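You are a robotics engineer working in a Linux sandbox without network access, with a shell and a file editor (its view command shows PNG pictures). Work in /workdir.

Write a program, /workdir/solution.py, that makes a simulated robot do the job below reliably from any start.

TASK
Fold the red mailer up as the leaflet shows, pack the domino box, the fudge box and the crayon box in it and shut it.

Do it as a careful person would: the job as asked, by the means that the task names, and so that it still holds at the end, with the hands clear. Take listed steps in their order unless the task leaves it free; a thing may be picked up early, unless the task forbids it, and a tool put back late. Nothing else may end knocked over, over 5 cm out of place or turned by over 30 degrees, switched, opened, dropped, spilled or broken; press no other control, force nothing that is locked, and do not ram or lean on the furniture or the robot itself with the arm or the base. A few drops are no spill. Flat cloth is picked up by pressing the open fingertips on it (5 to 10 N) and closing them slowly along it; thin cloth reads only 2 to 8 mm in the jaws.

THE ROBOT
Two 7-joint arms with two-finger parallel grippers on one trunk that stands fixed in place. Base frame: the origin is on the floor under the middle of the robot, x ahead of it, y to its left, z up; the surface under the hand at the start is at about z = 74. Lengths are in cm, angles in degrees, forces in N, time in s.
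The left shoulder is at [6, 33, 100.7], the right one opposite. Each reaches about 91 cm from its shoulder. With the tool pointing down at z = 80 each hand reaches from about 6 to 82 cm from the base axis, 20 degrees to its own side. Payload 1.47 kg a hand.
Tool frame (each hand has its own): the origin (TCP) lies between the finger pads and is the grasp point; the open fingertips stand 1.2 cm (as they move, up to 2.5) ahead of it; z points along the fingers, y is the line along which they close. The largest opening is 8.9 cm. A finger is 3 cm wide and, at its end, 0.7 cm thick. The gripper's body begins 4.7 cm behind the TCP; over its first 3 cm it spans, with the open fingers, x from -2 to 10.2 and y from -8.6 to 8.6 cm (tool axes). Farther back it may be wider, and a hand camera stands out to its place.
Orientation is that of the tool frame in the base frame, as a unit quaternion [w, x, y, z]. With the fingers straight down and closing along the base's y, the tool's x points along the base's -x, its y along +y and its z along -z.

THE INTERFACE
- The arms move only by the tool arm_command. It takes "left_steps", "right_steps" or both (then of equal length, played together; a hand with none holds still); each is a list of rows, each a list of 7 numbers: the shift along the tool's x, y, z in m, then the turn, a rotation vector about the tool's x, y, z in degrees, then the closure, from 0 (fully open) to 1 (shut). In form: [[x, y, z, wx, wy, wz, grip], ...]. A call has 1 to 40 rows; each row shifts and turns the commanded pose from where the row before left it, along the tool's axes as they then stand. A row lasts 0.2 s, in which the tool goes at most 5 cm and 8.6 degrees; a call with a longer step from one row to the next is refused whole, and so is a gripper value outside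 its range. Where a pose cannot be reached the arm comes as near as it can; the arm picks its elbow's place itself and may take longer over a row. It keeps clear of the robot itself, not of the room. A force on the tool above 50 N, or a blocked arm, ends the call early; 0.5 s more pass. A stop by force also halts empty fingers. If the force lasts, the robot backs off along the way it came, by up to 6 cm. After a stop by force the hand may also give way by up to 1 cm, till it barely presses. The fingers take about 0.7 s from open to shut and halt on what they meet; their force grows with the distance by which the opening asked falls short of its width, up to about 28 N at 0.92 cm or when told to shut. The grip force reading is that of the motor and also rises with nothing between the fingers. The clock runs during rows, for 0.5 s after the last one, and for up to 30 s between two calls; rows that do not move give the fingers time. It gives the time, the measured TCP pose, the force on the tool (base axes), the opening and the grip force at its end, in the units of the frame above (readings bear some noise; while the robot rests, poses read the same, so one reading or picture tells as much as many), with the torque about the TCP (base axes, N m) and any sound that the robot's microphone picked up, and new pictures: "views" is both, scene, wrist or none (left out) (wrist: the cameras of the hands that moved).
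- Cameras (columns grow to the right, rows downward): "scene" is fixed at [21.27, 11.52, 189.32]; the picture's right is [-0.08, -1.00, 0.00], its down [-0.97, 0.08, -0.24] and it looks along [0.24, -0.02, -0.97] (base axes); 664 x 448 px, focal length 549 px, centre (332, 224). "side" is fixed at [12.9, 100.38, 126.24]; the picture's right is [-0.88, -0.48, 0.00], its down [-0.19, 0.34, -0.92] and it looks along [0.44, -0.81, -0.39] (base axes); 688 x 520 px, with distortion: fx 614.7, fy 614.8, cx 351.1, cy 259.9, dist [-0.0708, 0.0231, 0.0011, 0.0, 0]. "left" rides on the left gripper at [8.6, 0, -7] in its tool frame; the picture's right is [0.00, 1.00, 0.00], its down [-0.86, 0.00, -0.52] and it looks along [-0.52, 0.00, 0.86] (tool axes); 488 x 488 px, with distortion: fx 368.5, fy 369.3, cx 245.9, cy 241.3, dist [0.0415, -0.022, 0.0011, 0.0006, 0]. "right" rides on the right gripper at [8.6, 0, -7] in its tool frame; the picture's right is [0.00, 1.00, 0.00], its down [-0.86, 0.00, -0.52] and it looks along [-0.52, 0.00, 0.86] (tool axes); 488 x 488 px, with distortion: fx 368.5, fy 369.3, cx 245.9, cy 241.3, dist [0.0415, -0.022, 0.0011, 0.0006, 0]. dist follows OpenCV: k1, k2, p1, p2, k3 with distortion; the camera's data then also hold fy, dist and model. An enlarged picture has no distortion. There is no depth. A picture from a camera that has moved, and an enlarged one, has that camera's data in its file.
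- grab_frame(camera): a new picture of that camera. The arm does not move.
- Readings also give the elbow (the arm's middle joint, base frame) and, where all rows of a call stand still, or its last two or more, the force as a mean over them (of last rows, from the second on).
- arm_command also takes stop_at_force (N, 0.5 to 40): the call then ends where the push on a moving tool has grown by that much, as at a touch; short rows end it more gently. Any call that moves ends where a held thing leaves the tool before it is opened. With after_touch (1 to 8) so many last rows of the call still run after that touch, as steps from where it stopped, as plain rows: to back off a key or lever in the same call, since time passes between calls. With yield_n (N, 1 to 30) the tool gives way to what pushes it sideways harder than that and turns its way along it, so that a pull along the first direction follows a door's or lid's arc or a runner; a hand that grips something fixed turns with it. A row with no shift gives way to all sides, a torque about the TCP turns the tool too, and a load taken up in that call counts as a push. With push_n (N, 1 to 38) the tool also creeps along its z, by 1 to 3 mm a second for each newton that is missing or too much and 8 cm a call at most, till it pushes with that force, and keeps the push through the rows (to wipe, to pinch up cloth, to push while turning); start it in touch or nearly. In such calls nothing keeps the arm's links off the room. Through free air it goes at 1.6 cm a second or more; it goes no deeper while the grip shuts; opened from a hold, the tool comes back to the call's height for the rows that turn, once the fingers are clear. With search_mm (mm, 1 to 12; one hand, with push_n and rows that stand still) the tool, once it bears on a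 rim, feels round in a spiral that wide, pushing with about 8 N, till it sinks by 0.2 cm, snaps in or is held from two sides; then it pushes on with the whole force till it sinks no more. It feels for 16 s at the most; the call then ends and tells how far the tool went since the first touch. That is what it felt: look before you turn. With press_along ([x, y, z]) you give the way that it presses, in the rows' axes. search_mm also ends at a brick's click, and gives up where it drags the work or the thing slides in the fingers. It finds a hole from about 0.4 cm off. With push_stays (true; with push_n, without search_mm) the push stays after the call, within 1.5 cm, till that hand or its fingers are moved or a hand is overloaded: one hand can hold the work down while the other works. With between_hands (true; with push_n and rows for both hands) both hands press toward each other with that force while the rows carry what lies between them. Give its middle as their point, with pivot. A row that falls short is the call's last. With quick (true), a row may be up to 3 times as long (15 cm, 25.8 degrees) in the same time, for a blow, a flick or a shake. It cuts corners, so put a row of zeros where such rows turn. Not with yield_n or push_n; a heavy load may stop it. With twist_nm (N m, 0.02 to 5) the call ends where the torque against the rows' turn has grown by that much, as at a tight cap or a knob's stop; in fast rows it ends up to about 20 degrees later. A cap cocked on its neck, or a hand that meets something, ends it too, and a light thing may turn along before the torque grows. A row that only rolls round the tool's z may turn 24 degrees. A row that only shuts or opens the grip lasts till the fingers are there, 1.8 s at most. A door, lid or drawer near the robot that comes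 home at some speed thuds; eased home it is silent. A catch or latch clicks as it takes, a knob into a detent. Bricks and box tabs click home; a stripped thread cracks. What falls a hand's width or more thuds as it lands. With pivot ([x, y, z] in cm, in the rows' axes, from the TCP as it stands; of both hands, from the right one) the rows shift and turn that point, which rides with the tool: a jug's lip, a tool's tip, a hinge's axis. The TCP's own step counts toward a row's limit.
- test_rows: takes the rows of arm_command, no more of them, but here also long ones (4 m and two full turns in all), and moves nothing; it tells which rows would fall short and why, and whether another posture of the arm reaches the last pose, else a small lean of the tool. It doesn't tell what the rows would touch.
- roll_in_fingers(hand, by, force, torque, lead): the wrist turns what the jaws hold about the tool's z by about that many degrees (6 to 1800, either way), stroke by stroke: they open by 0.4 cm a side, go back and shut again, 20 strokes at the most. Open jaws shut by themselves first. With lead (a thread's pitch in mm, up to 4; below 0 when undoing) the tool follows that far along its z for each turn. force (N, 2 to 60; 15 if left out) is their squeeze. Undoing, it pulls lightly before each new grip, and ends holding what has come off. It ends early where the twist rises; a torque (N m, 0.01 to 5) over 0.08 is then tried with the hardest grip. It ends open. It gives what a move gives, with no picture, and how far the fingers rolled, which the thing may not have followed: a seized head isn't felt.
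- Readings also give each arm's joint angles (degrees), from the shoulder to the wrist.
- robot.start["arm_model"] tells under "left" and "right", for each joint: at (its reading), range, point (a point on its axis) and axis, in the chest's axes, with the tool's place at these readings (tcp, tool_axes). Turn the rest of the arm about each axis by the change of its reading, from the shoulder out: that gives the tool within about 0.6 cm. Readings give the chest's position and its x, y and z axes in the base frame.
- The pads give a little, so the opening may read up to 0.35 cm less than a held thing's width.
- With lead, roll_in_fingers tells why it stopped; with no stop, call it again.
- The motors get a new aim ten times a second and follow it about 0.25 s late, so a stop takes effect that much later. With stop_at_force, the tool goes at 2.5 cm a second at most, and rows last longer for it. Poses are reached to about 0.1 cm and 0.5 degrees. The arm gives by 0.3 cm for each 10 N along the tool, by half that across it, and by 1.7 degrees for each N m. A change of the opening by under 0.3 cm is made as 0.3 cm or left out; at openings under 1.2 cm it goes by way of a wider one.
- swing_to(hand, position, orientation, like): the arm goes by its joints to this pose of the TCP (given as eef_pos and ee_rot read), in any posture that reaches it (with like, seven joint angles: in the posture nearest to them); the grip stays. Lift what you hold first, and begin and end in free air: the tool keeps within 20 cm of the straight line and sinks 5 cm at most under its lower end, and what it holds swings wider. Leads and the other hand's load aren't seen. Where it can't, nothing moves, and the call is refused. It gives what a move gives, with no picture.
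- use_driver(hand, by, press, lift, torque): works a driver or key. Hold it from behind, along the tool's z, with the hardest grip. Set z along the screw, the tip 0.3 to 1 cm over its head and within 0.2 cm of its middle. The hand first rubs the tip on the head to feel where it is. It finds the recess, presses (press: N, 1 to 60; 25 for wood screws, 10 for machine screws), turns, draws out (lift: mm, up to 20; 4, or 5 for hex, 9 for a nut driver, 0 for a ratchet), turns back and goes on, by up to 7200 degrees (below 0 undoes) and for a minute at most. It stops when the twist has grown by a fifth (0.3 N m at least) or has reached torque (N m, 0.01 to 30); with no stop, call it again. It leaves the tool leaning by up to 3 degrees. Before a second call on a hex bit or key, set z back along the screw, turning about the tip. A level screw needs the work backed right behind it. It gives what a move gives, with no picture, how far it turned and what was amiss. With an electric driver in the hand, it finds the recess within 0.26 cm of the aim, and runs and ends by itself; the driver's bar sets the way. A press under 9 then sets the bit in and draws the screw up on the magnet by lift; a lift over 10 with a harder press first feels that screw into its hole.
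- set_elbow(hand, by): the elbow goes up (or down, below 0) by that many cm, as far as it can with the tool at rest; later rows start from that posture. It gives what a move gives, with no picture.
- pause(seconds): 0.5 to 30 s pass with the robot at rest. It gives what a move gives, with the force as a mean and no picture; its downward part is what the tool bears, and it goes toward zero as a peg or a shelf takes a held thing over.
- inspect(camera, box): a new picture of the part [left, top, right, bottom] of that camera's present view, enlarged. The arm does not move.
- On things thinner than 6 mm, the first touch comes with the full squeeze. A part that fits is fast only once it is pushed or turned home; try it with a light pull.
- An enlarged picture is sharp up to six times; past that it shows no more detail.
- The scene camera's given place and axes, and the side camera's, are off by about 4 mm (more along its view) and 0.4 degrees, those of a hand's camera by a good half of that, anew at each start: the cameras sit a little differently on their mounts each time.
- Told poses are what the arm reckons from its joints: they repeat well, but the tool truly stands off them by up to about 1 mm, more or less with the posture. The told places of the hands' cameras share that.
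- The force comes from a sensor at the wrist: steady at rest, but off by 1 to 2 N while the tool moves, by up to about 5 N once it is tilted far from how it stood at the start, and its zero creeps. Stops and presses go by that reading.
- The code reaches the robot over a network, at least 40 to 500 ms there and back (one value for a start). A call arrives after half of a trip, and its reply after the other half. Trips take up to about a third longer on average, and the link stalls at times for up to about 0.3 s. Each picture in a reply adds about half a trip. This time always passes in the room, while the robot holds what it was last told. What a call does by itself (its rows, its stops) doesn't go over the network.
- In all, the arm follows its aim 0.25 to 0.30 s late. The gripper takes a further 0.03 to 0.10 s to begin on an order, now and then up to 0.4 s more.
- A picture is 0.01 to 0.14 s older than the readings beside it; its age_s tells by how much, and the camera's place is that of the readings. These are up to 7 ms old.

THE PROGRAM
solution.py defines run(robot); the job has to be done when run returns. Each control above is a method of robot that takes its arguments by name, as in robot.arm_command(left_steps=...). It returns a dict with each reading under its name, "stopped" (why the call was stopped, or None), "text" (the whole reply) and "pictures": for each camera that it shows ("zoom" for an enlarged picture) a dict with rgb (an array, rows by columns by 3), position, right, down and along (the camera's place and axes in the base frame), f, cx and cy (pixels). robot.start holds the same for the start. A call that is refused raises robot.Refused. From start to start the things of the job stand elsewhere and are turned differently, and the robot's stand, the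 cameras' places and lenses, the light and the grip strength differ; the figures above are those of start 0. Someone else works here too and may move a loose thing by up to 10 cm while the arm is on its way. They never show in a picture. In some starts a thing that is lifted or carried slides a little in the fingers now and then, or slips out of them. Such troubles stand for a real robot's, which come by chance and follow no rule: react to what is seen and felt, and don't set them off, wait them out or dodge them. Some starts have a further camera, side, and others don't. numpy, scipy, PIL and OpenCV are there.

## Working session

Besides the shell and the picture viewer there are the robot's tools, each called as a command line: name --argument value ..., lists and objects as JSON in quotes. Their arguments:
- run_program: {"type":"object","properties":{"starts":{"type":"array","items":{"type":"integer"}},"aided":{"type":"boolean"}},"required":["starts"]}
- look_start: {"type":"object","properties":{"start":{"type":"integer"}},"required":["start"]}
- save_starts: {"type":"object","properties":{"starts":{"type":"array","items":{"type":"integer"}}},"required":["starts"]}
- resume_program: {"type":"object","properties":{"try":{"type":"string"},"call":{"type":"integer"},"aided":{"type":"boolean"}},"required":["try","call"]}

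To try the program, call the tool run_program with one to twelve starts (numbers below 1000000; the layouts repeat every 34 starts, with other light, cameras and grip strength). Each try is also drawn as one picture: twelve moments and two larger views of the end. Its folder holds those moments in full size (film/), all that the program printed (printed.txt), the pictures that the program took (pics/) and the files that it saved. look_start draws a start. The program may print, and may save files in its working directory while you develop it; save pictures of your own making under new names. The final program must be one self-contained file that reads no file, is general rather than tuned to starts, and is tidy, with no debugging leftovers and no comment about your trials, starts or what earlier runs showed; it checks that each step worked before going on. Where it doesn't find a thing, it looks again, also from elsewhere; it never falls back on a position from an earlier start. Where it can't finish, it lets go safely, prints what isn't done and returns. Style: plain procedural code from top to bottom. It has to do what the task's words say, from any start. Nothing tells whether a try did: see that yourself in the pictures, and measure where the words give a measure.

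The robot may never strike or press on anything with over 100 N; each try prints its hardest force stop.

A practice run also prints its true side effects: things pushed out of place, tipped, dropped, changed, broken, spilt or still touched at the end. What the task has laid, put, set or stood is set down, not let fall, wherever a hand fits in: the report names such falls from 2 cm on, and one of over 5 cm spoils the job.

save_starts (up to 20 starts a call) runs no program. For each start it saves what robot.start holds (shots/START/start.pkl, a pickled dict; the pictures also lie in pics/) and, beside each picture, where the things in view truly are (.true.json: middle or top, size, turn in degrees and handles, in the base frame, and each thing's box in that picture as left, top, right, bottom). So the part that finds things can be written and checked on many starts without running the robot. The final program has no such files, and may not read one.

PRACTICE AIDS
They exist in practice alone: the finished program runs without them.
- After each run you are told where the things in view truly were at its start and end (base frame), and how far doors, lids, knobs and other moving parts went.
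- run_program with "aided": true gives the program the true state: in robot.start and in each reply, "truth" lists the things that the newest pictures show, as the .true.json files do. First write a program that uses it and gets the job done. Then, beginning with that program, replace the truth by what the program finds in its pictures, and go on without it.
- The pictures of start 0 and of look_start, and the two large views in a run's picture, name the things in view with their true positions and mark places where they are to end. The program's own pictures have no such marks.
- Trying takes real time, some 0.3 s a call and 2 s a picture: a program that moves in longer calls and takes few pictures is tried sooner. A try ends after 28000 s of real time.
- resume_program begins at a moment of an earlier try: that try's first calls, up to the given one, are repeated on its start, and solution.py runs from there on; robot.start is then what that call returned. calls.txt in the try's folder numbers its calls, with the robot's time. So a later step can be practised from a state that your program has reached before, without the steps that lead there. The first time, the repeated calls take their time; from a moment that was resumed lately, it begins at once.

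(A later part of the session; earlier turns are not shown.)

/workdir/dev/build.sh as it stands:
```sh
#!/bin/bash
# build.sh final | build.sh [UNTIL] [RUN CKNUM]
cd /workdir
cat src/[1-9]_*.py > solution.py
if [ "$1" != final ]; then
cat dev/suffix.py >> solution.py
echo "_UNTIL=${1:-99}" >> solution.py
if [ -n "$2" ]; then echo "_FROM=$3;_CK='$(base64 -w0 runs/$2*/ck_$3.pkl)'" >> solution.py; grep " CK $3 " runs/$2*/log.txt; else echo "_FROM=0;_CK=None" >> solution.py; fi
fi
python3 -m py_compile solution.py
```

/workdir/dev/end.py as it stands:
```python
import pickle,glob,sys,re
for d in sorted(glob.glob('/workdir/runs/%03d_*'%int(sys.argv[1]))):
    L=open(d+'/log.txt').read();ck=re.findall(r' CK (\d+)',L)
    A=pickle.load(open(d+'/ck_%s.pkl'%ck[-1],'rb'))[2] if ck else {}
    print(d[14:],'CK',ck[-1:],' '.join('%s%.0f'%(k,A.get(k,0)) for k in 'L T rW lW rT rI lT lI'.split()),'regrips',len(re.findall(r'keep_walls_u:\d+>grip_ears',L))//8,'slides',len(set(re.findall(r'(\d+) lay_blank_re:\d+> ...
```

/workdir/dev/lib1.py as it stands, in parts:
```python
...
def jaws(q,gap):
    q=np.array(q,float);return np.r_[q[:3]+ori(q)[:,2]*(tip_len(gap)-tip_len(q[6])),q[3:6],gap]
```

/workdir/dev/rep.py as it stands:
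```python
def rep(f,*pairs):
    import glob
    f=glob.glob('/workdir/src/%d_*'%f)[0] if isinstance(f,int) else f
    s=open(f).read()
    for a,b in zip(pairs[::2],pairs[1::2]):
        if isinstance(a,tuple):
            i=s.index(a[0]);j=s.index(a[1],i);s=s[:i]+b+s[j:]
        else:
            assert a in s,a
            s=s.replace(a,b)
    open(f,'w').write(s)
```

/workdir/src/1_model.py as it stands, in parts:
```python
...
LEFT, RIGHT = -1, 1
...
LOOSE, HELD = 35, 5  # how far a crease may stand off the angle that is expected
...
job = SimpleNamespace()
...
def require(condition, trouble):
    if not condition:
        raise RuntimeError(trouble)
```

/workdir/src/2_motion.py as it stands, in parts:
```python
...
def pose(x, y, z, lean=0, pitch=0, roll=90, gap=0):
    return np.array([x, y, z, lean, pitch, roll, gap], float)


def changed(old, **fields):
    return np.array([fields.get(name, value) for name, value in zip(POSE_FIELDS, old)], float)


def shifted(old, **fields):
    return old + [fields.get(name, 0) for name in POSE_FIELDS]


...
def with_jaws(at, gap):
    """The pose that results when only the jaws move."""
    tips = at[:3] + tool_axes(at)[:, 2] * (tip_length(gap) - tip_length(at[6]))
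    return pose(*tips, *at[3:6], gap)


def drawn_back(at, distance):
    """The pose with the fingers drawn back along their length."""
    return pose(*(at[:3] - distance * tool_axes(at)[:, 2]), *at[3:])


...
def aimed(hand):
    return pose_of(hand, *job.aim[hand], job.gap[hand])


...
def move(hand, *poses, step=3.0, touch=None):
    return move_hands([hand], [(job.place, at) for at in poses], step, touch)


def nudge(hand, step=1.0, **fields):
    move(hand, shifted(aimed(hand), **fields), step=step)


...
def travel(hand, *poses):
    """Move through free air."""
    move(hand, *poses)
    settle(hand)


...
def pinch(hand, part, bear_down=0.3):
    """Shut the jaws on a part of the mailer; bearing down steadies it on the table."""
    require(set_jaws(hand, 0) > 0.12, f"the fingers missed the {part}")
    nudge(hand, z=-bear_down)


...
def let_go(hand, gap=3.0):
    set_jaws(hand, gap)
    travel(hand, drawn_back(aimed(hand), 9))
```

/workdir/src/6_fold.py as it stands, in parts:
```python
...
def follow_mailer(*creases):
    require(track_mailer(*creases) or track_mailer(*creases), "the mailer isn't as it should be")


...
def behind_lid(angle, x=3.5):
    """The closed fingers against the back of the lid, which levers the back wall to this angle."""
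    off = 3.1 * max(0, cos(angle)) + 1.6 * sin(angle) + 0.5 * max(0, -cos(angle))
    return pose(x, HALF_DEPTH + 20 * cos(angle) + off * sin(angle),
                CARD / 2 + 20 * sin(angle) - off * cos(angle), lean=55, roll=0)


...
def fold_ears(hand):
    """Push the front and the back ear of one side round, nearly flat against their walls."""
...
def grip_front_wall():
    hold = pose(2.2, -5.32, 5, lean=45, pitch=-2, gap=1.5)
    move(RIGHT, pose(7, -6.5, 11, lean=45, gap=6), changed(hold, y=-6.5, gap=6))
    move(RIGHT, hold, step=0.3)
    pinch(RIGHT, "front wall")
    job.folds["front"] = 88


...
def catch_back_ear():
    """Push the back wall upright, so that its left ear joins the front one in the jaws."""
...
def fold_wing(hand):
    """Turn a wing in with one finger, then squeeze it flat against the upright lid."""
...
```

```bash
cd /workdir && grep -n "CK\|FAIL" runs/064_start14/log.txt && awk '/CK 3/{f=1} f' runs/064_start14/log.txt | cut -c1-210 | tail -62
```

```text
99:80 CK 1 t 155.4
109:88 CK 2 t 171.5
130:109 CK 3 t 236.9
165:142 CK 4 t 319.6
201:170 FAIL the mailer isn't as it should be
125 attempt:1367>fold_all_ear:1034 SW |l[ 8.1 -3.1  9.1] g3.1 F[-1  0  0] M[0.3 0. ] 0 t0 
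126 fold_all_ear:1036>take_over_fr:1020  |l[8.  0.6 3.2] g3.1 F[-1  0  0] M[0.3 0. ] 0 t0 
127 fold_all_ear:1036>take_over_fr:1021  |l[8.  0.5 2.8] g3.1 F[ 0 -1  1] M[0.3 0.1] 0 t0  stopped in row 6 (left hand): the force on the tool changed by as much as was asked; the commanded pose now lies on the
128 fold_all_ear:1036>take_over_fr:1023  |l[8.  0.6 2.8] g3.1 F[ 1 -2  7] M[0.3 0.1] 0 t0 
129 take_over_fr:1024>let_go:353  |r[ 2.3 -5.2  5. ] g3.0 F[ 0 -1  0] M[0.3 0.1] 0 t0 
130 take_over_fr:1024>let_go:354  |r[ 8.7 -5.5 11.3] g3.0 F[0 0 0] M[0.3 0.1] 0 t0 
131 take_over_fr:1024>let_go:354 SW |r[ 8.7 -5.5 11.1] g3.0 F[0 0 0] M[0.3 0.1] 0 t0 
132 fold_all_ear:1036>take_over_fr:1025  |r[22. -2. 17.] g0.0 F[-1  0  0] M[0.3 0.1] -0 t0 
133 fold_all_ear:1037>pinch:341  |l[8.  0.7 2.7] g0.4 F[ 0 -1  7] M[0.3 0.1] -0 t0 lfe86 lbe86
134 fold_all_ear:1037>pinch:342  |l[8.  0.7 2.7] g0.4 F[ 0 -1  7] M[0.3 0.1] -0 t0 
135   fit [ 47.2  -0.3 -89.7  59.3] len130 sh1.00 err[-0.23, -0.1] 0.3
136 fold_all_ear:1039>fold_ears:991  |r[12.7 -7.8  4. ] g0.0 F[0 0 0] M[0.2 0.1] 0 t0 
137 fold_all_ear:1039>fold_ears:992  |r[ 5.6 -3.6  4.1] g0.0 F[0 0 0] M[-1.8  2.4] 17 t1 rfe2 lfe106 lbe83
138 fold_all_ear:1039>fold_ears:993  |r[12. -2.  4.] g0.0 F[0 0 0] M[-1.8  2.3] 17 t1 
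139 fold_all_ear:1039>fold_ears:999  |r[17.   8.4  3.9] g0.0 F[ 0 -1  0] M[-1.8  2.3] 17 t1 
140 fold_all_ear:1039>fold_ears:1000  |r[4.2 4.  2. ] g0.0 F[ 1 -1  0] M[-1.   0.8] 6 t0 F89 rfe67 lfe97
141 fold_all_ear:1039>fold_ears:1001  |r[13.  2.  4.] g0.0 F[0 0 0] M[-0.6  0.4] 3 t0 rfe33 lfe94
142 fold_all_ear:1039>fold_ears:1002  |r[19.9 -0.1 10. ] g0.0 F[0 0 0] M[-0.6  0.4] 4 t0 
142 CK 4 t 319.6
142 ===== close_right_side
143 start_side_c:1073>hold_down:348  |r[13.5 -2.2  4.5] g0.0 F[ 0 -1  0] M[-0.6  0.5] 3 t0 
144 start_side_c:1073>hold_down:349  |r[13.5 -2.3  1.6] g0.0 F[ 3 -2 10] M[-0.6  0.5] 3 t0 
145 close_right_:1131>start_side_c:1074  |l[5.4 0.5 9.5] g0.9 F[ 1 -1  3] M[0.2 0.8] 3 t20 F82 B17 rfe34 lfe105 rbe7 rO9 rT13
146 close_right_:1131>start_side_c:1075  |r[28.  -2.3  8. ] g0.0 F[ 0 -1  0] M[0.2 0.8] 3 t20 B28 rT12
147 close_right_:1131>start_side_c:1076  |l[8.1 0.7 2.8] g0.3 F[0 1 9] M[-0.6  1.1] 6 t0 F86 B30 rfe33 lfe96 rT10
148 close_right_:1132>catch_back_e:1045  |r[20.1 -3.  18. ] g6.0 F[1 0 0] M[-0.6  1.1] 6 t0 L-1
149 close_right_:1132>catch_back_e:1045 SW |r[20. -3. 18.] g6.0 F[0 0 0] M[-0.6  1.1] 6 t0 
150   fit [ 48.3   0.6 -84.3  30.7] len111 sh0.82 err[-0.35, -0.01] -0.3
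150   fit [ 48.3   0.6 -84.3  30.7] len111 sh0.82 err[-0.35, -0.01] -0.3
150   fit [ 48.3   0.6 -84.2  34.8] len108 sh0.80 err[-0.3, 0.08] -0.2
151 catch_back_e:1047>grip_front_w:1008  |r[ 2.2 -6.5  5. ] g6.0 F[ 0 -1  0] M[0.3 0. ] -0 t0 rbe1 rO0
152 catch_back_e:1047>grip_front_w:1009  |r[ 2.2 -5.3  4.9] g1.5 F[0 0 0] M[0.3 0. ] -0 t0 
153 grip_front_w:1010>pinch:341  |r[ 2.2 -5.4  5. ] g0.3 F[ 0 -2  0] M[0.3 0. ] 0 t0 
154 grip_front_w:1010>pinch:342  |r[ 2.3 -5.3  4.9] g0.3 F[ 2 -3  6] M[0.3 0.1] 0 t0 
155 close_right_:1132>catch_back_e:1048  |l[7.2 0.2 2.6] g3.0 F[0 0 0] M[0.3 0.1] 0 t0 F88 lfe90
156 catch_back_e:1049>take_over_fr:1020  |l[7.9 0.6 3.2] g3.0 F[0 0 0] M[0.3 0.1] 0 t0 
157 catch_back_e:1049>take_over_fr:1021  |l[7.9 0.6 2.8] g3.0 F[ 0 -1  0] M[0.3 0.1] 0 t0  stopped in row 6 (left hand): the force on the tool changed by as much as was asked; the commanded pose now lies on the
158 catch_back_e:1049>take_over_fr:1023  |l[7.9 0.6 2.7] g3.0 F[ 1 -3  6] M[0.3 0.1] -0 t0 
159 take_over_fr:1024>let_go:353  |r[ 2.2 -5.2  4.9] g3.0 F[ 0 -1  0] M[0.3 0.1] -0 t0 
160 take_over_fr:1024>let_go:354  |r[ 8.6 -5.5 11.3] g3.0 F[0 0 0] M[0.3 0.1] -0 t0 
161 take_over_fr:1024>let_go:354 SW |r[ 8.6 -5.6 11.1] g3.0 F[0 0 0] M[0.3 0.1] -0 t0 
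162 catch_back_e:1049>take_over_fr:1025  |r[22. -2. 17.] g0.0 F[ 0 -1  0] M[0.3 0.1] 0 t0 
163 close_right_:1132>catch_back_e:1050  |r[ 3.5 22.6 10.3] g0.0 F[ 0 -1  0] M[-0.5  1.3] 8 t0 B33
164 close_right_:1132>catch_back_e:1051  |r[ 3.5  7.5 20.1] g0.0 F[0 0 0] M[-0.5  1.3] 8 t0 
165 catch_back_e:1052>pinch:341  |l[7.8 0.6 2.7] g0.4 F[ 0 -1  5] M[-0.5  1.3] 8 t0 lfe96
166 catch_back_e:1052>pinch:342  |l[7.8 0.6 2.7] g0.4 F[-1 -2  7] M[-0.5  1.3] 8 t0 
167 close_right_:1132>catch_back_e:1053  |r[17.9 10.6 19.5] g0.0 F[ 0 -1  0] M[-0.5  1.3] 8 t0 
168 close_right_:1132>catch_back_e:1054  |r[22.  -0.1 16. ] g0.0 F[0 0 0] M[-0.5  1.4] 8 t0 
169   fit [ 49.3   1.5 -77.   53. ] len78 sh0.56 err[-0.29, -0.25] -1.0
169   fit [ 49.5   1.6 -76.2  42.5] len75 sh0.54 err[-0.29, -0.03] -0.2
169   fit [ 49.2   1.5 -77.1  63.5] len74 sh0.53 err[-0.31, -0.3] -1.1
170   fit [ 49.3   1.5 -76.9  53. ] len77 sh0.56 err[-0.29, -0.23] -0.9
170   fit [ 49.5   1.6 -76.2  42.5] len75 sh0.55 err[-0.3, -0.03] -0.2
170   fit [ 49.3   1.5 -77.   63.5] len75 sh0.55 err[-0.32, -0.27] -1.0
170 FAIL the mailer isn't as it should be
171 release:1355>let_go:353  |r[21.9  0.  15.9] g1.5 F[0 0 0] M[-0.5  1.4] 8 t0 
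172 release:1355>let_go:354  |r[28.4 -0.  22.3] g1.5 F[0 0 0] M[-0.5  1.4] 8 t0 
173 withdraw:1360>park:327 SW |r[ 56. -30.  26.] g1.5 F[0 0 0] M[-0.5  1.4] 8 t0 
174 release:1355>let_go:353  |l[7.8 0.6 2.7] g1.8 F[-1 -1  1] M[-0.5  1.4] 8 t0 lfe90
175 release:1355>let_go:354  |l[ 8.  -4.1 10. ] g1.8 F[0 0 0] M[-0.7  1.7] 7 t13 F64
176 withdraw:1360>park:325  |l[ 7.9 -4.2 18.1] g1.8 F[0 0 0] M[-0.7  2.5] 7 t34 B34
177 withdraw:1360>park:327 SW |l[ 59.5 -18.5  26. ] g1.8 F[-1  0  1] M[-0.7  2.5] 7 t34 
```

```bash
cd /workdir && diff bak/src061/6_fold.py src/6_fold.py; diff bak/src061/7_run.py src/7_run.py
```

```text
70d69
<     upright = job.folds["back"] > 80
73,75c72
<         (8.3, 1.6, 3, 0), (6.5, 1.8, 3, 0),
<         (5.1, 2.9, 3, 0) if upright else (4.8, 3, 2.3, 0),
<         (4.8, 3.8, 3, 0) if upright else (4.2, 4.1, 2, 0))]
---
>         (8.3, 1.6, 3, 0), (6.5, 1.8, 3, 0), (4.8, 3, 2.3, 0), (4.2, 4.1, 2, 0))]
91,98c88,95
< def grip_ears():
<     """The left hand takes the front wall over with its palm and grips both ears on its side."""
<     follow_mailer("back")
<     astride = pose(8, 0.6, 3.2, pitch=-32, roll=180, gap=3)
<     travel(LEFT, pose(14, -3, 14, lean=20, pitch=-15), pose(11, -3, 14, 0, -25, 180, 3),
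<            drawn_back(astride, 7))
<     move(LEFT, astride, step=1)
<     require(move(LEFT, changed(astride, z=1.3), step=0.15, touch=5),
---
> def astride_ears(z, gap):
>     return pose(8, 0.6, z, pitch=-32, roll=180, gap=gap)
> 
> 
> def take_over_front_wall(gap):
>     """With its jaws round the left ears, the left hand holds the front wall up by its palm."""
>     move(LEFT, with_jaws(astride_ears(3.2, 3), gap), step=1)
>     require(move(LEFT, with_jaws(astride_ears(1.3, 3), gap), step=0.15, touch=5),
102,122c99
<     travel(RIGHT, pose(20, 0, 18, lean=45), behind_lid(40, x=18), behind_lid(40))
<     move(RIGHT, *map(behind_lid, range(44, 89, 2)))
<     pinch(LEFT, "ears", bear_down=0.1)
<     move(RIGHT, behind_lid(80), behind_lid(80, x=18))
<     travel(RIGHT, pose(22, 0, 16, lean=45))
<     job.folds["back"] = 88
< 
< 
< def keep_walls_upright():
<     """Take a new grip on the ears if the back wall has slipped out of it."""
<     for _ in range(3):
<         follow_mailer("back")
<         if job.folds["back"] > 73:
<             job.folds["back"], job.springy = 88, {"back": HELD}
<             return
<         travel(RIGHT, pose(20, -3, 18, lean=45, gap=6))
<         grip_front_wall()
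<         let_go(LEFT)
<         travel(LEFT, pose(22, -3, 14, lean=45))
<         grip_ears()
<     raise RuntimeError("the back wall doesn't stay upright")
---
>     travel(RIGHT, pose(22, -2, 17, lean=45))
125,126c102
< def stand_walls():
<     """Fold all four ears in and keep both walls upright."""
---
> def fold_all_ears():
131,132c107,112
<     grip_ears()
<     keep_walls_upright()
---
>     follow_mailer()
>     travel(LEFT, pose(14, -3, 14, lean=20, pitch=-15), pose(11, -3, 14, 0, -25, 180, 3),
>            drawn_back(astride_ears(3.2, 3), 7))
>     take_over_front_wall(3)
>     pinch(LEFT, "left front ear", bear_down=0.1)
>     follow_mailer()
135a116,136
> def catch_back_ear():
>     """Push the back wall upright, so that its left ear joins the front one in the jaws."""
>     for gap in (3, 4.5, 6):
>         travel(RIGHT, pose(20, -3, 18, lean=45, gap=6))
>         follow_mailer()
>         grip_front_wall()
>         set_jaws(LEFT, gap)
>         take_over_front_wall(gap)
>         travel(RIGHT, behind_lid(40, x=18), behind_lid(40))
>         move(RIGHT, *map(behind_lid, range(44, 89, 2)))
>         pinch(LEFT, "left ears", bear_down=0.1)
>         move(RIGHT, behind_lid(80), behind_lid(80, x=18))
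>         travel(RIGHT, pose(22, 0, 16, lean=45))
>         job.folds["back"] = 88
>         follow_mailer()
>         if job.folds["back"] > 73:
>             job.folds["back"], job.springy = 89, {"back": HELD}
>             return
>     raise RuntimeError("the back wall doesn't stay upright")
> 
> 
150d150
<     travel(hand, pose(36, -2, 16, lean=15, pitch=-14, roll=130))
206c206
<     keep_walls_upright()
---
>     catch_back_ear()
217a218
>     travel(LEFT, pose(36, -2, 16, lean=15, pitch=-14, roll=120))
126c126
<          ("folding the ears in", stand_walls, 1),
---
>          ("folding the ears in", fold_all_ears, 1),
```

```bash
cd /workdir && awk '/CK 3/{f=1} /CK 5/{f=0} f' runs/061_start14/log.txt | grep -v " SW " | cut -c1-150 | sed -n 1,75p
```

```text
123 CK 3 t 258.7
123 ===== stand_walls
124 stand_walls:1053>grip_front_w:1011  |r[ 2.2 -6.6  5. ] g6.0 F[0 0 0] M[0.3 0.1] 0 t0 
125 stand_walls:1053>grip_front_w:1012  |r[ 2.2 -5.5  4.9] g1.5 F[-1 -1  0] M[0.3 0.1] 0 t0 F81
126 grip_front_w:1013>pinch:341  |r[ 2.3 -5.4  5. ] g0.3 F[0 0 0] M[ 0.3 -0. ] -0 t0 F88
127 grip_front_w:1013>pinch:342  |r[ 2.2 -5.3  5. ] g0.3 F[ 1 -2  6] M[ 0.3 -0. ] -0 t0 
128 attempt:1366>stand_walls:1054  |l[15.1 -0.1  8.1] g0.0 F[0 0 0] M[ 0.3 -0. ] -0 t0 
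129   fit [ 47.   -0.3 -90.1  65.9] len101 sh1.00 err[-0.26, -0.06] -0.1
130 stand_walls:1056>fold_ears:991  |l[12.9 -7.9  4.1] g0.0 F[0 0 0] M[0.3 0.1] 0 t0 
131 stand_walls:1056>fold_ears:992  |l[ 5.8 -3.6  4.1] g0.0 F[2 3 1] M[0.3 0.2] 0 t0 B63 lfe172
132 stand_walls:1056>fold_ears:993  |l[12.1 -2.1  4.1] g0.0 F[-1  0  0] M[0.3 0.1] 1 t0 lfe90
133 stand_walls:1056>fold_ears:1002  |l[17.2  8.3  4.1] g0.0 F[0 0 0] M[0.3 0.1] 1 t0 
135 stand_walls:1056>fold_ears:1003  |l[4.2 4.  2. ] g0.0 F[ 0 -1  0] M[0.3 0.2] 0 t0 B58 lbe163
136 stand_walls:1056>fold_ears:1004  |l[13.   2.   3.9] g0.0 F[0 0 0] M[0.3 0.2] 0 t0 lbe84
137 stand_walls:1056>fold_ears:1005  |l[20. -0. 10.] g0.0 F[-1  0  0] M[0.3 0.2] 0 t0 
138   fit [ 47.1  -0.3 -90.   58.6] len112 sh1.00 err[-0.26, -0.08] -0.0
139 stand_walls:1057>grip_ears:1021  |l[ 8.1 -3.1  9. ] g3.0 F[ 0 -1  0] M[0.3 0.1] 0 t0 
140 stand_walls:1057>grip_ears:1023  |l[8.  0.6 3.1] g3.0 F[-1  0  0] M[0.3 0.1] 0 t0 
141 stand_walls:1057>grip_ears:1024  |l[8.  0.5 2.8] g3.0 F[0 0 1] M[0.3 0.1] 0 t0  stopped in row 5 (left hand): the force on the tool changed by as 
142 stand_walls:1057>grip_ears:1026  |l[8.  0.6 2.7] g3.0 F[ 1 -2  8] M[0.3 0.1] 0 t0 
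143 grip_ears:1027>let_go:353  |r[ 2.3 -5.3  5. ] g3.0 F[0 0 0] M[0.3 0.1] 0 t0 
144 grip_ears:1027>let_go:354  |r[ 8.7 -5.6 11.3] g3.0 F[0 0 0] M[0.3 0.1] 0 t0 
146 stand_walls:1057>grip_ears:1028  |r[ 3.4 22.6 10.4] g0.0 F[0 0 0] M[0.3 0.1] 0 t0 
147 stand_walls:1057>grip_ears:1029  |r[ 3.5  7.6 20. ] g0.0 F[0 0 0] M[0.3 0.1] 0 t0 B87
148 grip_ears:1030>pinch:341  |l[7.9 0.6 2.7] g0.4 F[ 0 -2  8] M[0.3 0.2] 0 t0 lfe87 lbe88
149 grip_ears:1030>pinch:342  |l[7.9 0.6 2.7] g0.4 F[-1 -1 10] M[0.3 0.2] 0 t0 
150 stand_walls:1057>grip_ears:1031  |r[18.  10.6 19.5] g0.0 F[0 0 0] M[0.3 0.3] 1 t0 
151 stand_walls:1057>grip_ears:1032  |r[22.  0. 16.] g0.0 F[ 0 -1  0] M[0.3 0.3] 1 t0 lbe89
152   fit [ 47.3  -0.3 -89.2  88.4] len114 sh1.00 err[-0.29, -0.08] -0.2
153 stand_walls:1059>fold_ears:991  |r[12.7 -7.8  4. ] g0.0 F[0 0 0] M[0.3 0.1] 0 t0 lfe89
154 stand_walls:1059>fold_ears:992  |r[ 5.7 -3.5  4.1] g0.0 F[2 2 0] M[0.3 0.1] -0 t1 rfe172
155 stand_walls:1059>fold_ears:993  |r[12. -2.  4.] g0.0 F[0 0 0] M[0.2 0.1] -0 t0 rfe90
156 stand_walls:1059>fold_ears:1002  |r[17.   8.4  4. ] g0.0 F[0 0 0] M[0.2 0.1] -0 t0 
157 stand_walls:1059>fold_ears:1003  |r[4.8 3.7 3. ] g0.0 F[ 0 -2  0] M[0.2 0.2] 1 t0 rbe172
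158 stand_walls:1059>fold_ears:1004  |r[13.   2.   3.9] g0.0 F[ 0 -1  0] M[0.2 0.2] 0 t0 rbe89
159 stand_walls:1059>fold_ears:1005  |r[20.1  0.  10. ] g0.0 F[ 0 -1  0] M[0.2 0.2] 0 t0 
159 CK 4 t 354.1
159 ===== close_right_side
160 start_side_c:1072>hold_down:348  |r[13.5 -2.2  4.5] g0.0 F[ 0 -1  0] M[0.2 0.1] 0 t0 
161 start_side_c:1072>hold_down:349  |r[13.5 -2.2  1.5] g0.0 F[ 2 -4 10] M[0.2 0.1] 0 t0 
162 close_right_:1131>start_side_c:1073  |l[5.4 0.5 9.5] g0.5 F[ 0 -1  4] M[0.6 0.1] 0 t20 F75 B65 lfe93 lbe84 rO20
163 close_right_:1131>start_side_c:1074  |r[28.1 -2.2  8. ] g0.0 F[0 0 0] M[0.6 0.1] 0 t20 
164 close_right_:1131>start_side_c:1075  |l[7.8 0.8 2.9] g0.3 F[-2  3 11] M[ 0.4 -1.2] -2 t1 F93 B62 lfe88 lbe72
165 close_right_:1131>start_side_c:1076  |r[36. -2. 16.] g0.0 F[0 0 0] J[ -27  -18   13  146   31   46 -168] M[ 0.4 -1.3] -2 t1 
166   fit [ 45.9  -0.2 -91.   63.6] len128 sh0.95 err[-0.47, -0.06] -0.0
167 close_right_:1132>keep_walls_u:1043  |r[20.1 -3.  18. ] g6.0 F[ 0 -1  0] M[0.5 0.1] 0 t1 
168 keep_walls_u:1044>grip_front_w:1011  |r[ 2.2 -6.5  5. ] g6.0 F[ 0 -1  0] M[0.5 0.1] -0 t1 rO14
169 keep_walls_u:1044>grip_front_w:1012  |r[ 2.3 -5.3  5. ] g1.5 F[0 0 0] M[ 0.5 -0.1] -1 t1 
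170 grip_front_w:1013>pinch:341  |r[ 2.3 -5.2  5. ] g0.5 F[0 2 0] M[ 0.6 -0.2] -2 t1 lbe70
171 grip_front_w:1013>pinch:342  |r[ 2.3 -5.2  4.9] g0.5 F[1 1 5] M[ 0.6 -0.2] -2 t0 
172 keep_walls_u:1045>let_go:353  |l[7.7 1.7 3.1] g3.0 F[-1  0  0] M[ 0.4 -0. ] -0 t0 F88 lfe89 lbe57
173 keep_walls_u:1045>let_go:354  |l[ 7.9 -3.2  9.9] g3.0 F[0 0 0] M[ 0.4 -0. ] -0 t0 lbe65
175 close_right_:1132>keep_walls_u:1046  |l[22. -3. 14.] g0.0 F[0 0 0] M[ 0.4 -0. ] 0 t0 
176   fit [ 45.8  -0.2 -91.3  63.2] len114 sh0.98 err[-0.37, -0.09] -0.3
177 keep_walls_u:1047>grip_ears:1021  |l[ 8.  -3.1  9.1] g3.1 F[0 0 0] M[0.4 0.1] 0 t0 
178 keep_walls_u:1047>grip_ears:1023  |l[8.  0.6 3.2] g3.1 F[0 0 0] M[0.4 0.1] 0 t0 
179 keep_walls_u:1047>grip_ears:1024  |l[8.  0.5 2.8] g3.1 F[ 0 -1  2] M[0.4 0.1] 0 t0  stopped in row 6 (left hand): the force on the tool changed by
180 keep_walls_u:1047>grip_ears:1026  |l[8.  0.5 2.8] g3.1 F[ 1 -2  7] M[0.4 0.1] 0 t0 
181 grip_ears:1027>let_go:353  |r[ 2.3 -5.2  4.9] g3.0 F[0 0 0] M[0.4 0.1] 0 t0 
182 grip_ears:1027>let_go:354  |r[ 8.7 -5.4 11.2] g3.0 F[0 0 0] M[0.4 0.1] 0 t0 
183 keep_walls_u:1047>grip_ears:1028  |r[ 3.5 22.6 10.6] g0.0 F[ 0 -1  0] M[0.4 0.1] 0 t0 
185 keep_walls_u:1047>grip_ears:1029  |r[ 3.5  7.6 20.1] g0.0 F[0 0 0] M[0.6 0.4] -1 t4 B81 L5 lbe63
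186 grip_ears:1030>pinch:341  |l[7.8 0.5 2.6] g0.4 F[-1 -1  4] M[0.6 0.7] -3 t3 F85 lfe85 lbe81
187 grip_ears:1030>pinch:342  |l[7.8 0.5 2.6] g0.4 F[-2 -1  4] M[0.6 0.7] -3 t3 
188 keep_walls_u:1047>grip_ears:1031  |r[18.  10.7 19.5] g0.0 F[ 0 -1  0] M[0.5 0.7] -3 t0 F82 B65 L1
189 keep_walls_u:1047>grip_ears:1032  |r[22.  0. 16.] g0.0 F[ 0 -1  0] M[0.5 0.7] -3 t0 
190   fit [ 46.4  -0.4 -94.2  66.4] len125 sh0.99 err[-0.31, -0.13] -0.2
191 close_right_:1132>keep_walls_u:1043  |r[20. -3. 18.] g6.0 F[0 0 0] M[0.3 0.1] 0 t0 lfe87
192 keep_walls_u:1044>grip_front_w:1011  |r[ 2.1 -6.5  5.1] g6.0 F[0 0 0] M[0.2 0.1] 0 t0 
193 keep_walls_u:1044>grip_front_w:1012  |r[ 2.2 -5.3  5. ] g1.5 F[ 0 -1  0] M[0.2 0.1] 0 t0 
194 grip_front_w:1013>pinch:341  |r[ 2.1 -5.4  5. ] g0.5 F[-1 -3  0] M[0.1 0.3] 1 t0 F84 B63
195 grip_front_w:1013>pinch:342  |r[ 2.1 -5.4  5. ] g0.5 F[ 1 -5  6] M[0.1 0.3] 1 t0 
196 keep_walls_u:1045>let_go:353  |l[ 8.1 -0.4  2.5] g3.0 F[0 0 0] M[0.2 0.2] 0 t0 F88
197 keep_walls_u:1045>let_go:354  |l[ 8.  -5.2 10. ] g3.0 F[0 0 0] M[0.2 0.1] 0 t0 B61
198 close_right_:1132>keep_walls_u:1046  |l[22.  -2.9 14. ] g0.0 F[0 0 0] M[0.2 0.2] 0 t0 
```

```bash
cd /workdir && cp -r src bak/src064 && python3 - <<'E'
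import sys; sys.path.insert(0,'dev')
from rep import rep
rep(6,('def grip_front_wall():','def start_side_crease'),'''def right_hand_takes_front_wall():
    hold = pose(2.2, -5.32, 5, lean=45, pitch=-2, gap=1.5)
    move(RIGHT, pose(7, -6.5, 11, lean=45, gap=6), changed(hold, y=-6.5, gap=6))
    move(RIGHT, hold, step=0.3)
    pinch(RIGHT, "front wall")
    job.folds["front"] = 88


def left_hand_takes_front_wall(lean):
    hold = pose(2.9, -5.25, 4.1, lean, roll=-90, gap=4)
    travel(LEFT, pose(16, -8, 16, gap=4), changed(hold, x=16, y=-8, z=16),
           shifted(drawn_back(hold, 9), y=-1.8), drawn_back(hold, 5.4))
    move(LEFT, hold, step=1.5)
    pinch(LEFT, "front wall")


def fold_all_ears():
    """One hand always holds the front wall, or the lid's weight would tip the mailer back."""
    right_hand_takes_front_wall()
    nudge(LEFT, step=3, z=8)
    follow_mailer()
    fold_ears(LEFT)
    follow_mailer()
    left_hand_takes_front_wall(lean=25)
    let_go(RIGHT)
    travel(RIGHT, pose(22, -2, 17, lean=45))
    follow_mailer()
    fold_ears(RIGHT)


def grip_left_ears():
    """Hold both walls upright by their left ears.

    The palm keeps the front wall up while the right hand pushes the back ear between the jaws.
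    """
    for gap in (3, 4.5, 6):
        astride = with_jaws(pose(8, 0.6, 3.2, pitch=-32, roll=180, gap=3), gap)
        travel(RIGHT, pose(20, -3, 18, lean=45, gap=6))
        follow_mailer()
        right_hand_takes_front_wall()
        let_go(LEFT, 1.8)
        move(LEFT, changed(aimed(LEFT), x=20, y=-6, z=17))
        follow_mailer()
        travel(LEFT, pose(16, -3, 16, 0, -15, 180, gap), drawn_back(astride, 11),
               drawn_back(astride, 7))
        move(LEFT, astride, step=1)
        require(move(LEFT, shifted(astride, z=-1.9), step=0.15, touch=5),
                "the palm doesn't come to rest on the front wall")
        nudge(LEFT, z=-0.3)
        let_go(RIGHT)
        travel(RIGHT, pose(20, 0, 18, lean=45), behind_lid(40, x=18), behind_lid(40))
        move(RIGHT, *map(behind_lid, range(44, 89, 2)))
        pinch(LEFT, "left ears", bear_down=0.1)
        move(RIGHT, behind_lid(80), behind_lid(80, x=18))
        travel(RIGHT, pose(22, 0, 16, lean=45))
        job.folds["back"] = 80
        follow_mailer()
        if job.folds["back"] > 73:
            job.folds["back"], job.springy = 89, {"back": HELD}
            return
    raise RuntimeError("the back wall doesn't stay upright")


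''','    catch_back_ear()\n','    grip_left_ears()\n',
('    hold = pose(2.9, -5.2, 4.1, roll=-90, gap=4)\n','    fold_wing(RIGHT)'),'    left_hand_takes_front_wall(lean=0)\n')
E
sed -i "s/keep_walls_u:\\\\d+>grip_ears',L))\/\/8/grip_left_ea:\\\\d+>pinch',L))\/\/2-1/" dev/end.py; grep -o "'regrips.*'slides" dev/end.py
dev/build.sh 6 064_start14 3
```

```text
'regrips',len(re.findall(r'grip_left_ea:\d+>pinch',L))//2-1,'slides
109 CK 3 t 236.9
```

resume_program --try "064_start14" --call 109 --aided true

```text
start 14: the program ran to its end; ended at 476 s after 116 calls; force stops 0; side effects: mailer right side is still touched; mailer right inner is still touched; picture: runs/065_start14/film.png
truly, at the start (base frame, cm): red mailer middle [56.9, 15.1, 74.1], turned -86.0 degrees; domino box middle [53.3, -19.6, 74.8], turned -50.0 degrees; red mailer inside top [57.3, 15.1, 74.3], turned -86.0 degrees; fudge box middle [69.5, 33.0, 74.8], turned 17.0 degrees; crayon box middle [77.7, -13.9, 74.8], turned 155.0 degrees; red mailer left front ear middle [47.6, 24.7, 74.1], turned to -0.0 degrees (shut 90.0, open 0.0); red mailer left outer wall middle [56.1, 27.0, 74.1], turned to -0.0 degrees (shut 90.0, open 0.0); red mailer front wall middle [48.2, 14.5, 74.1], turned to 0.0 degrees (shut 90.0, open 0.0); red mailer left wall top middle [55.8, 31.0, 74.1], turned to 0.0 degrees (shut 90.0, open 0.0); red mailer left inner wall middle [55.5, 34.9, 74.1], turned to 0.0 degrees (shut 90.0, open 0.0); red mailer left back ear middle [64.8, 25.9, 74.1], turned to 0.0 degrees (shut 90.0, open 0.0); red mailer right front ear middle [49.0, 4.2, 74.1], turned to -0.0 degrees (shut 90.0, open 0.0); red mailer back wall middle [65.7, 15.7, 74.1],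 turned to -0.0 degrees (shut 90.0, open 0.0); red mailer right outer wall middle [57.7, 3.1, 74.1], turned to -0.0 degrees (shut 90.0, open 0.0); red mailer left lid wing middle [73.5, 26.1, 74.1], turned to 0.0 degrees (shut 90.0, open 0.0); red mailer right back ear middle [66.2, 5.4, 74.1], turned to 0.0 degrees (shut 90.0, open 0.0)
truly, at the end (base frame, cm): red mailer middle [47.4, -0.1, 74.2], turned -89.0 degrees; domino box middle [50.3, -38.5, 74.8], turned -3.0 degrees; red mailer inside top [47.8, -0.1, 74.3], turned -89.0 degrees; fudge box middle [50.2, 44.0, 74.8], turned 0.0 degrees; crayon box middle [63.5, -40.0, 74.8], turned -90.0 degrees; red mailer right wall top middle [47.5, -8.1, 81.4], turned to 92.4 degrees (shut 90.0, open 0.0); red mailer right inner wall middle [47.5, -7.8, 77.9], turned to 87.9 degrees (shut 90.0, open 0.0); red mailer right outer wall middle [47.5, -8.5, 77.8], turned to 89.7 degrees (shut 90.0, open 0.0); red mailer right front ear middle [44.6, -8.2, 77.7], turned to 89.5 degrees (shut 90.0, open 0.0); red mailer right back ear middle [50.4, -8.1, 77.7], turned to 89.5 degrees (shut 90.0, open 0.0); red mailer left wall top middle [47.2, 7.9, 81.5], turned to 87.0 degrees (shut 90.0, open 0.0); red mailer left lid wing middle [52.5, 9.8, 86.4], turned to 0.1 degrees (shut 90.0, open 0.0); red mailer left inner wall middle [47.2, 7.5, 78.0], turned to 92.4 degrees (shut 90.0, open 0.0); red mailer right lid wing middle [52.8, -9.9, 86.3], turned to 0.0 degrees (shut 90.0, open 0.0); red mailer left outer wall middle [47.2, 8.3, 77.9], turned to 89.6 degrees (shut 90.0, open 0.0); red mailer left front ear middle [44.3, 7.9, 77.7], turned to 89.4 degrees (shut 90.0, open 0.0)
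truly, parts that move: red mailer left front ear turns from 90 (shut) to 0 (open) degrees: -0 at the start, -0.4 to 172 on the way, 89.4 at the end; red mailer left outer wall turns from 90 (shut) to 0 (open) degrees: -0 at the start, -0.3 to 90.3 on the way, 89.6 at the end; red mailer front wall turns from 90 (shut) to 0 (open) degrees: 0 at the start, 0 to 89.9 on the way, 88.8 at the end; red mailer left wall top turns from 90 (shut) to 0 (open) degrees: 0 at the start, 0 to 98.4 on the way, 87 at the end; red mailer left inner wall turns from 90 (shut) to 0 (open) degrees: 0 at the start, -0.2 to 110.2 on the way, 92.4 at the end; red mailer left back ear turns from 90 (shut) to 0 (open) degrees: 0 at the start, -1.2 to 164.6 on the way, 90 at the end; red mailer right front ear turns from 90 (shut) to 0 (open) degrees: -0 at the start, -0.3 to 172 on the way, 89.5 at the end; red mailer back wall turns from 90 (shut) to 0 (open) degrees: -0 at the start, -0 to 91 on the way, 88.8 at the end
```

```bash
cd /workdir && grep -v " SW " runs/065_start14/log.txt | sed 's/^\([0-9]*\) [a-z_]*:[0-9]*>/\1 /' | cut -c1-140 | sed -n 13,62p
```

```text
121 fold_ears:1001  |l[13.1  2.   4. ] g0.0 F[0 0 0] M[0.3 0.1] 0 t0 lbe84
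122 fold_ears:1002  |l[20.2  0.  10. ] g0.0 F[-1  0  0] M[0.3 0.1] 0 t0 
123   fit [ 47.1  -0.2 -89.6  57. ] len113 sh1.00 err[-0.28, -0.05] -0.2
124 left_hand_ta:1016  |l[ 5.3 -5.2  9. ] g4.0 F[0 0 0] M[0.3 0. ] 0 t0 
125 left_hand_ta:1018  |l[ 3.  -5.2  4. ] g4.0 F[-1  0  0] M[0.3 0. ] 0 t0 
126 pinch:341  |l[ 3.  -5.2  3.9] g0.3 F[0 0 0] M[0.3 0. ] 0 t0 
127 pinch:342  |l[ 3.  -5.2  3.9] g0.3 F[ 1 -4  8] M[0.3 0. ] 0 t0 F89
128 let_go:353  |r[ 2.3 -5.1  5. ] g3.0 F[ 0 -1  0] M[0.3 0. ] 0 t0 
129 let_go:354  |r[ 8.7 -5.6 11.1] g3.0 F[0 0 0] M[0.3 0. ] 0 t0 
130 fold_all_ear:1031  |r[22.1 -2.1 17.1] g0.0 F[0 0 0] M[0.3 0. ] 0 t0 
131   fit [ 47.2  -0.2 -89.6  57. ] len107 sh1.00 err[-0.25, -0.03] -0.3
132 fold_ears:991  |r[12.8 -7.8  4.1] g0.0 F[0 0 0] M[0.3 0. ] -0 t0 
133 fold_ears:992  |r[ 5.7 -3.5  4.1] g0.0 F[ 3  4 -1] M[ 0.3 -0.1] -1 t0 rfe172
134 fold_ears:993  |r[12.1 -2.1  4.1] g0.0 F[0 0 0] M[0.3 0. ] -0 t0 rfe91
135 fold_ears:999  |r[17.1  8.4  4. ] g0.0 F[0 0 0] M[0.3 0. ] -0 t0 
136 fold_ears:1000  |r[4.2 4.  2. ] g0.0 F[ 1 -1  0] B58 rbe164
137 fold_ears:1001  |r[13.1  1.8  4. ] g0.0 F[ 0 -1  0] M[0.2 0.1] 0 t0 rbe84
138 fold_ears:1002  |r[20.1 -0.2 10. ] g0.0 F[ 1 -1  0] M[0.2 0.1] 0 t0 
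138 CK 4 t 317.4
138 ===== close_right_side
139 hold_down:348  |r[13.7 -2.3  4.5] g0.0 F[0 0 0] M[0.2 0.1] 0 t0 
141 hold_down:349  |r[13.5 -2.2  1.6] g0.0 F[ 1 -2 10] M[0.2 0.1] 0 t0 
142 start_side_c:1080  |l[ 0.5 -5.2  8.4] g0.3 F[0 2 0] M[0.9 0. ] 1 t24 rO24
143 start_side_c:1081  |r[28.  -2.3  8. ] g0.0 F[ 0 -1  0] M[1.2 0. ] -0 t24 
144 start_side_c:1082  |l[ 3.  -5.1  4. ] g0.3 F[-1 -1  9] M[0.3 0. ] -0 t0 
145 grip_left_ea:1043  |r[20.1 -3.  17.9] g6.0 F[0 0 0] M[0.3 0. ] -0 t0 rO17
146   fit [ 47.1  -0.2 -89.8  59.3] len106 sh1.00 err[-0.26, -0.06] 0.2
147 right_hand_t:1008  |r[ 2.3 -6.5  4.9] g6.0 F[ 0 -1  1] M[0.3 0.1] -0 t0 
148 right_hand_t:1009  |r[ 2.2 -5.4  5. ] g1.5 F[0 0 0] M[0.3 0.1] -0 t0 
149 pinch:341  |r[ 2.3 -5.2  5. ] g0.3 F[0 3 0] M[ 0.4 -0. ] -0 t0 
150 pinch:342  |r[ 2.3 -5.2  5. ] g0.3 F[1 0 8] M[ 0.4 -0. ] -0 t0 
151 let_go:353  |l[ 3.  -5.2  3.9] g1.8 F[0 0 0] M[ 0.4 -0. ] 0 t0 
152 let_go:354  |l[ 6.8 -5.3 11.8] g1.8 F[0 0 0] M[0.4 0.1] 0 t0 
154 grip_left_ea:1047  |l[20.1 -6.  17. ] g1.8 F[0 0 0] M[0.4 0.1] -0 t0 
155   fit [ 47.1  -0.3 -90.   59. ] len117 sh1.00 err[-0.33, -0.12] -0.0
157 grip_left_ea:1049  |l[ 8.  -3.   9.1] g3.0 F[0 0 1] M[0.2 0.1] 0 t0 
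158 grip_left_ea:1051  |l[8.  0.6 3.2] g3.0 F[0 0 0] M[0.2 0.1] 0 t0 
159 grip_left_ea:1052  |l[8.  0.6 2.8] g3.0 F[-1  0  1] M[0.3 0.1] 0 t0  stopped in row 5 (left hand): the force on the tool changed by as m
160 grip_left_ea:1054  |l[8.  0.6 2.8] g3.0 F[ 0 -1  6] M[0.3 0.1] 0 t0 
161 let_go:353  |r[ 2.2 -5.2  5. ] g3.0 F[0 0 0] M[0.3 0.1] 0 t0 
162 let_go:354  |r[ 8.7 -5.5 11.3] g3.0 F[0 0 0] M[0.3 0.1] 0 t0 
164 grip_left_ea:1056  |r[ 3.6 22.6 10.4] g0.0 F[0 0 0] M[0.3 0.1] 0 t0 F88
165 grip_left_ea:1057  |r[ 3.5  7.5 20. ] g0.0 F[ 0 -1  0] M[0.3 0.1] 0 t0 B87
166 pinch:341  |l[7.9 0.6 2.8] g0.4 F[-1 -1  7] M[0.3 0.1] 0 t0 lfe87 lbe87
167 pinch:342  |l[7.9 0.6 2.8] g0.4 F[-1 -1  7] M[0.3 0.1] 0 t0 
168 grip_left_ea:1059  |r[17.9 10.7 19.5] g0.0 F[0 0 0] M[0.2 0.2] 1 t0 
169 grip_left_ea:1060  |r[22.   0.1 16. ] g0.0 F[ 0 -1  0] M[0.2 0.3] 1 t0 lfe88 lbe89
170   fit [ 47.3  -0.2 -89.1  78.9] len77 sh0.65 err[-0.27, -0.1] -0.1
170   fit [ 47.3  -0.2 -89.1  88.7] len117 sh0.99 err[-0.29, -0.09] -0.1
171 close_side:1103  |r[27.   0.3  2.2] g0.0 F[-1  0  0] M[0.3 0.1] 0 t0 
```

```bash
cd /workdir && sed -i 's/job.folds\["back"\] = 80/job.folds["back"] = 88/' src/6_fold.py && cp -r src bak/src066 && dev/build.sh
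```

```text
(no output)
```

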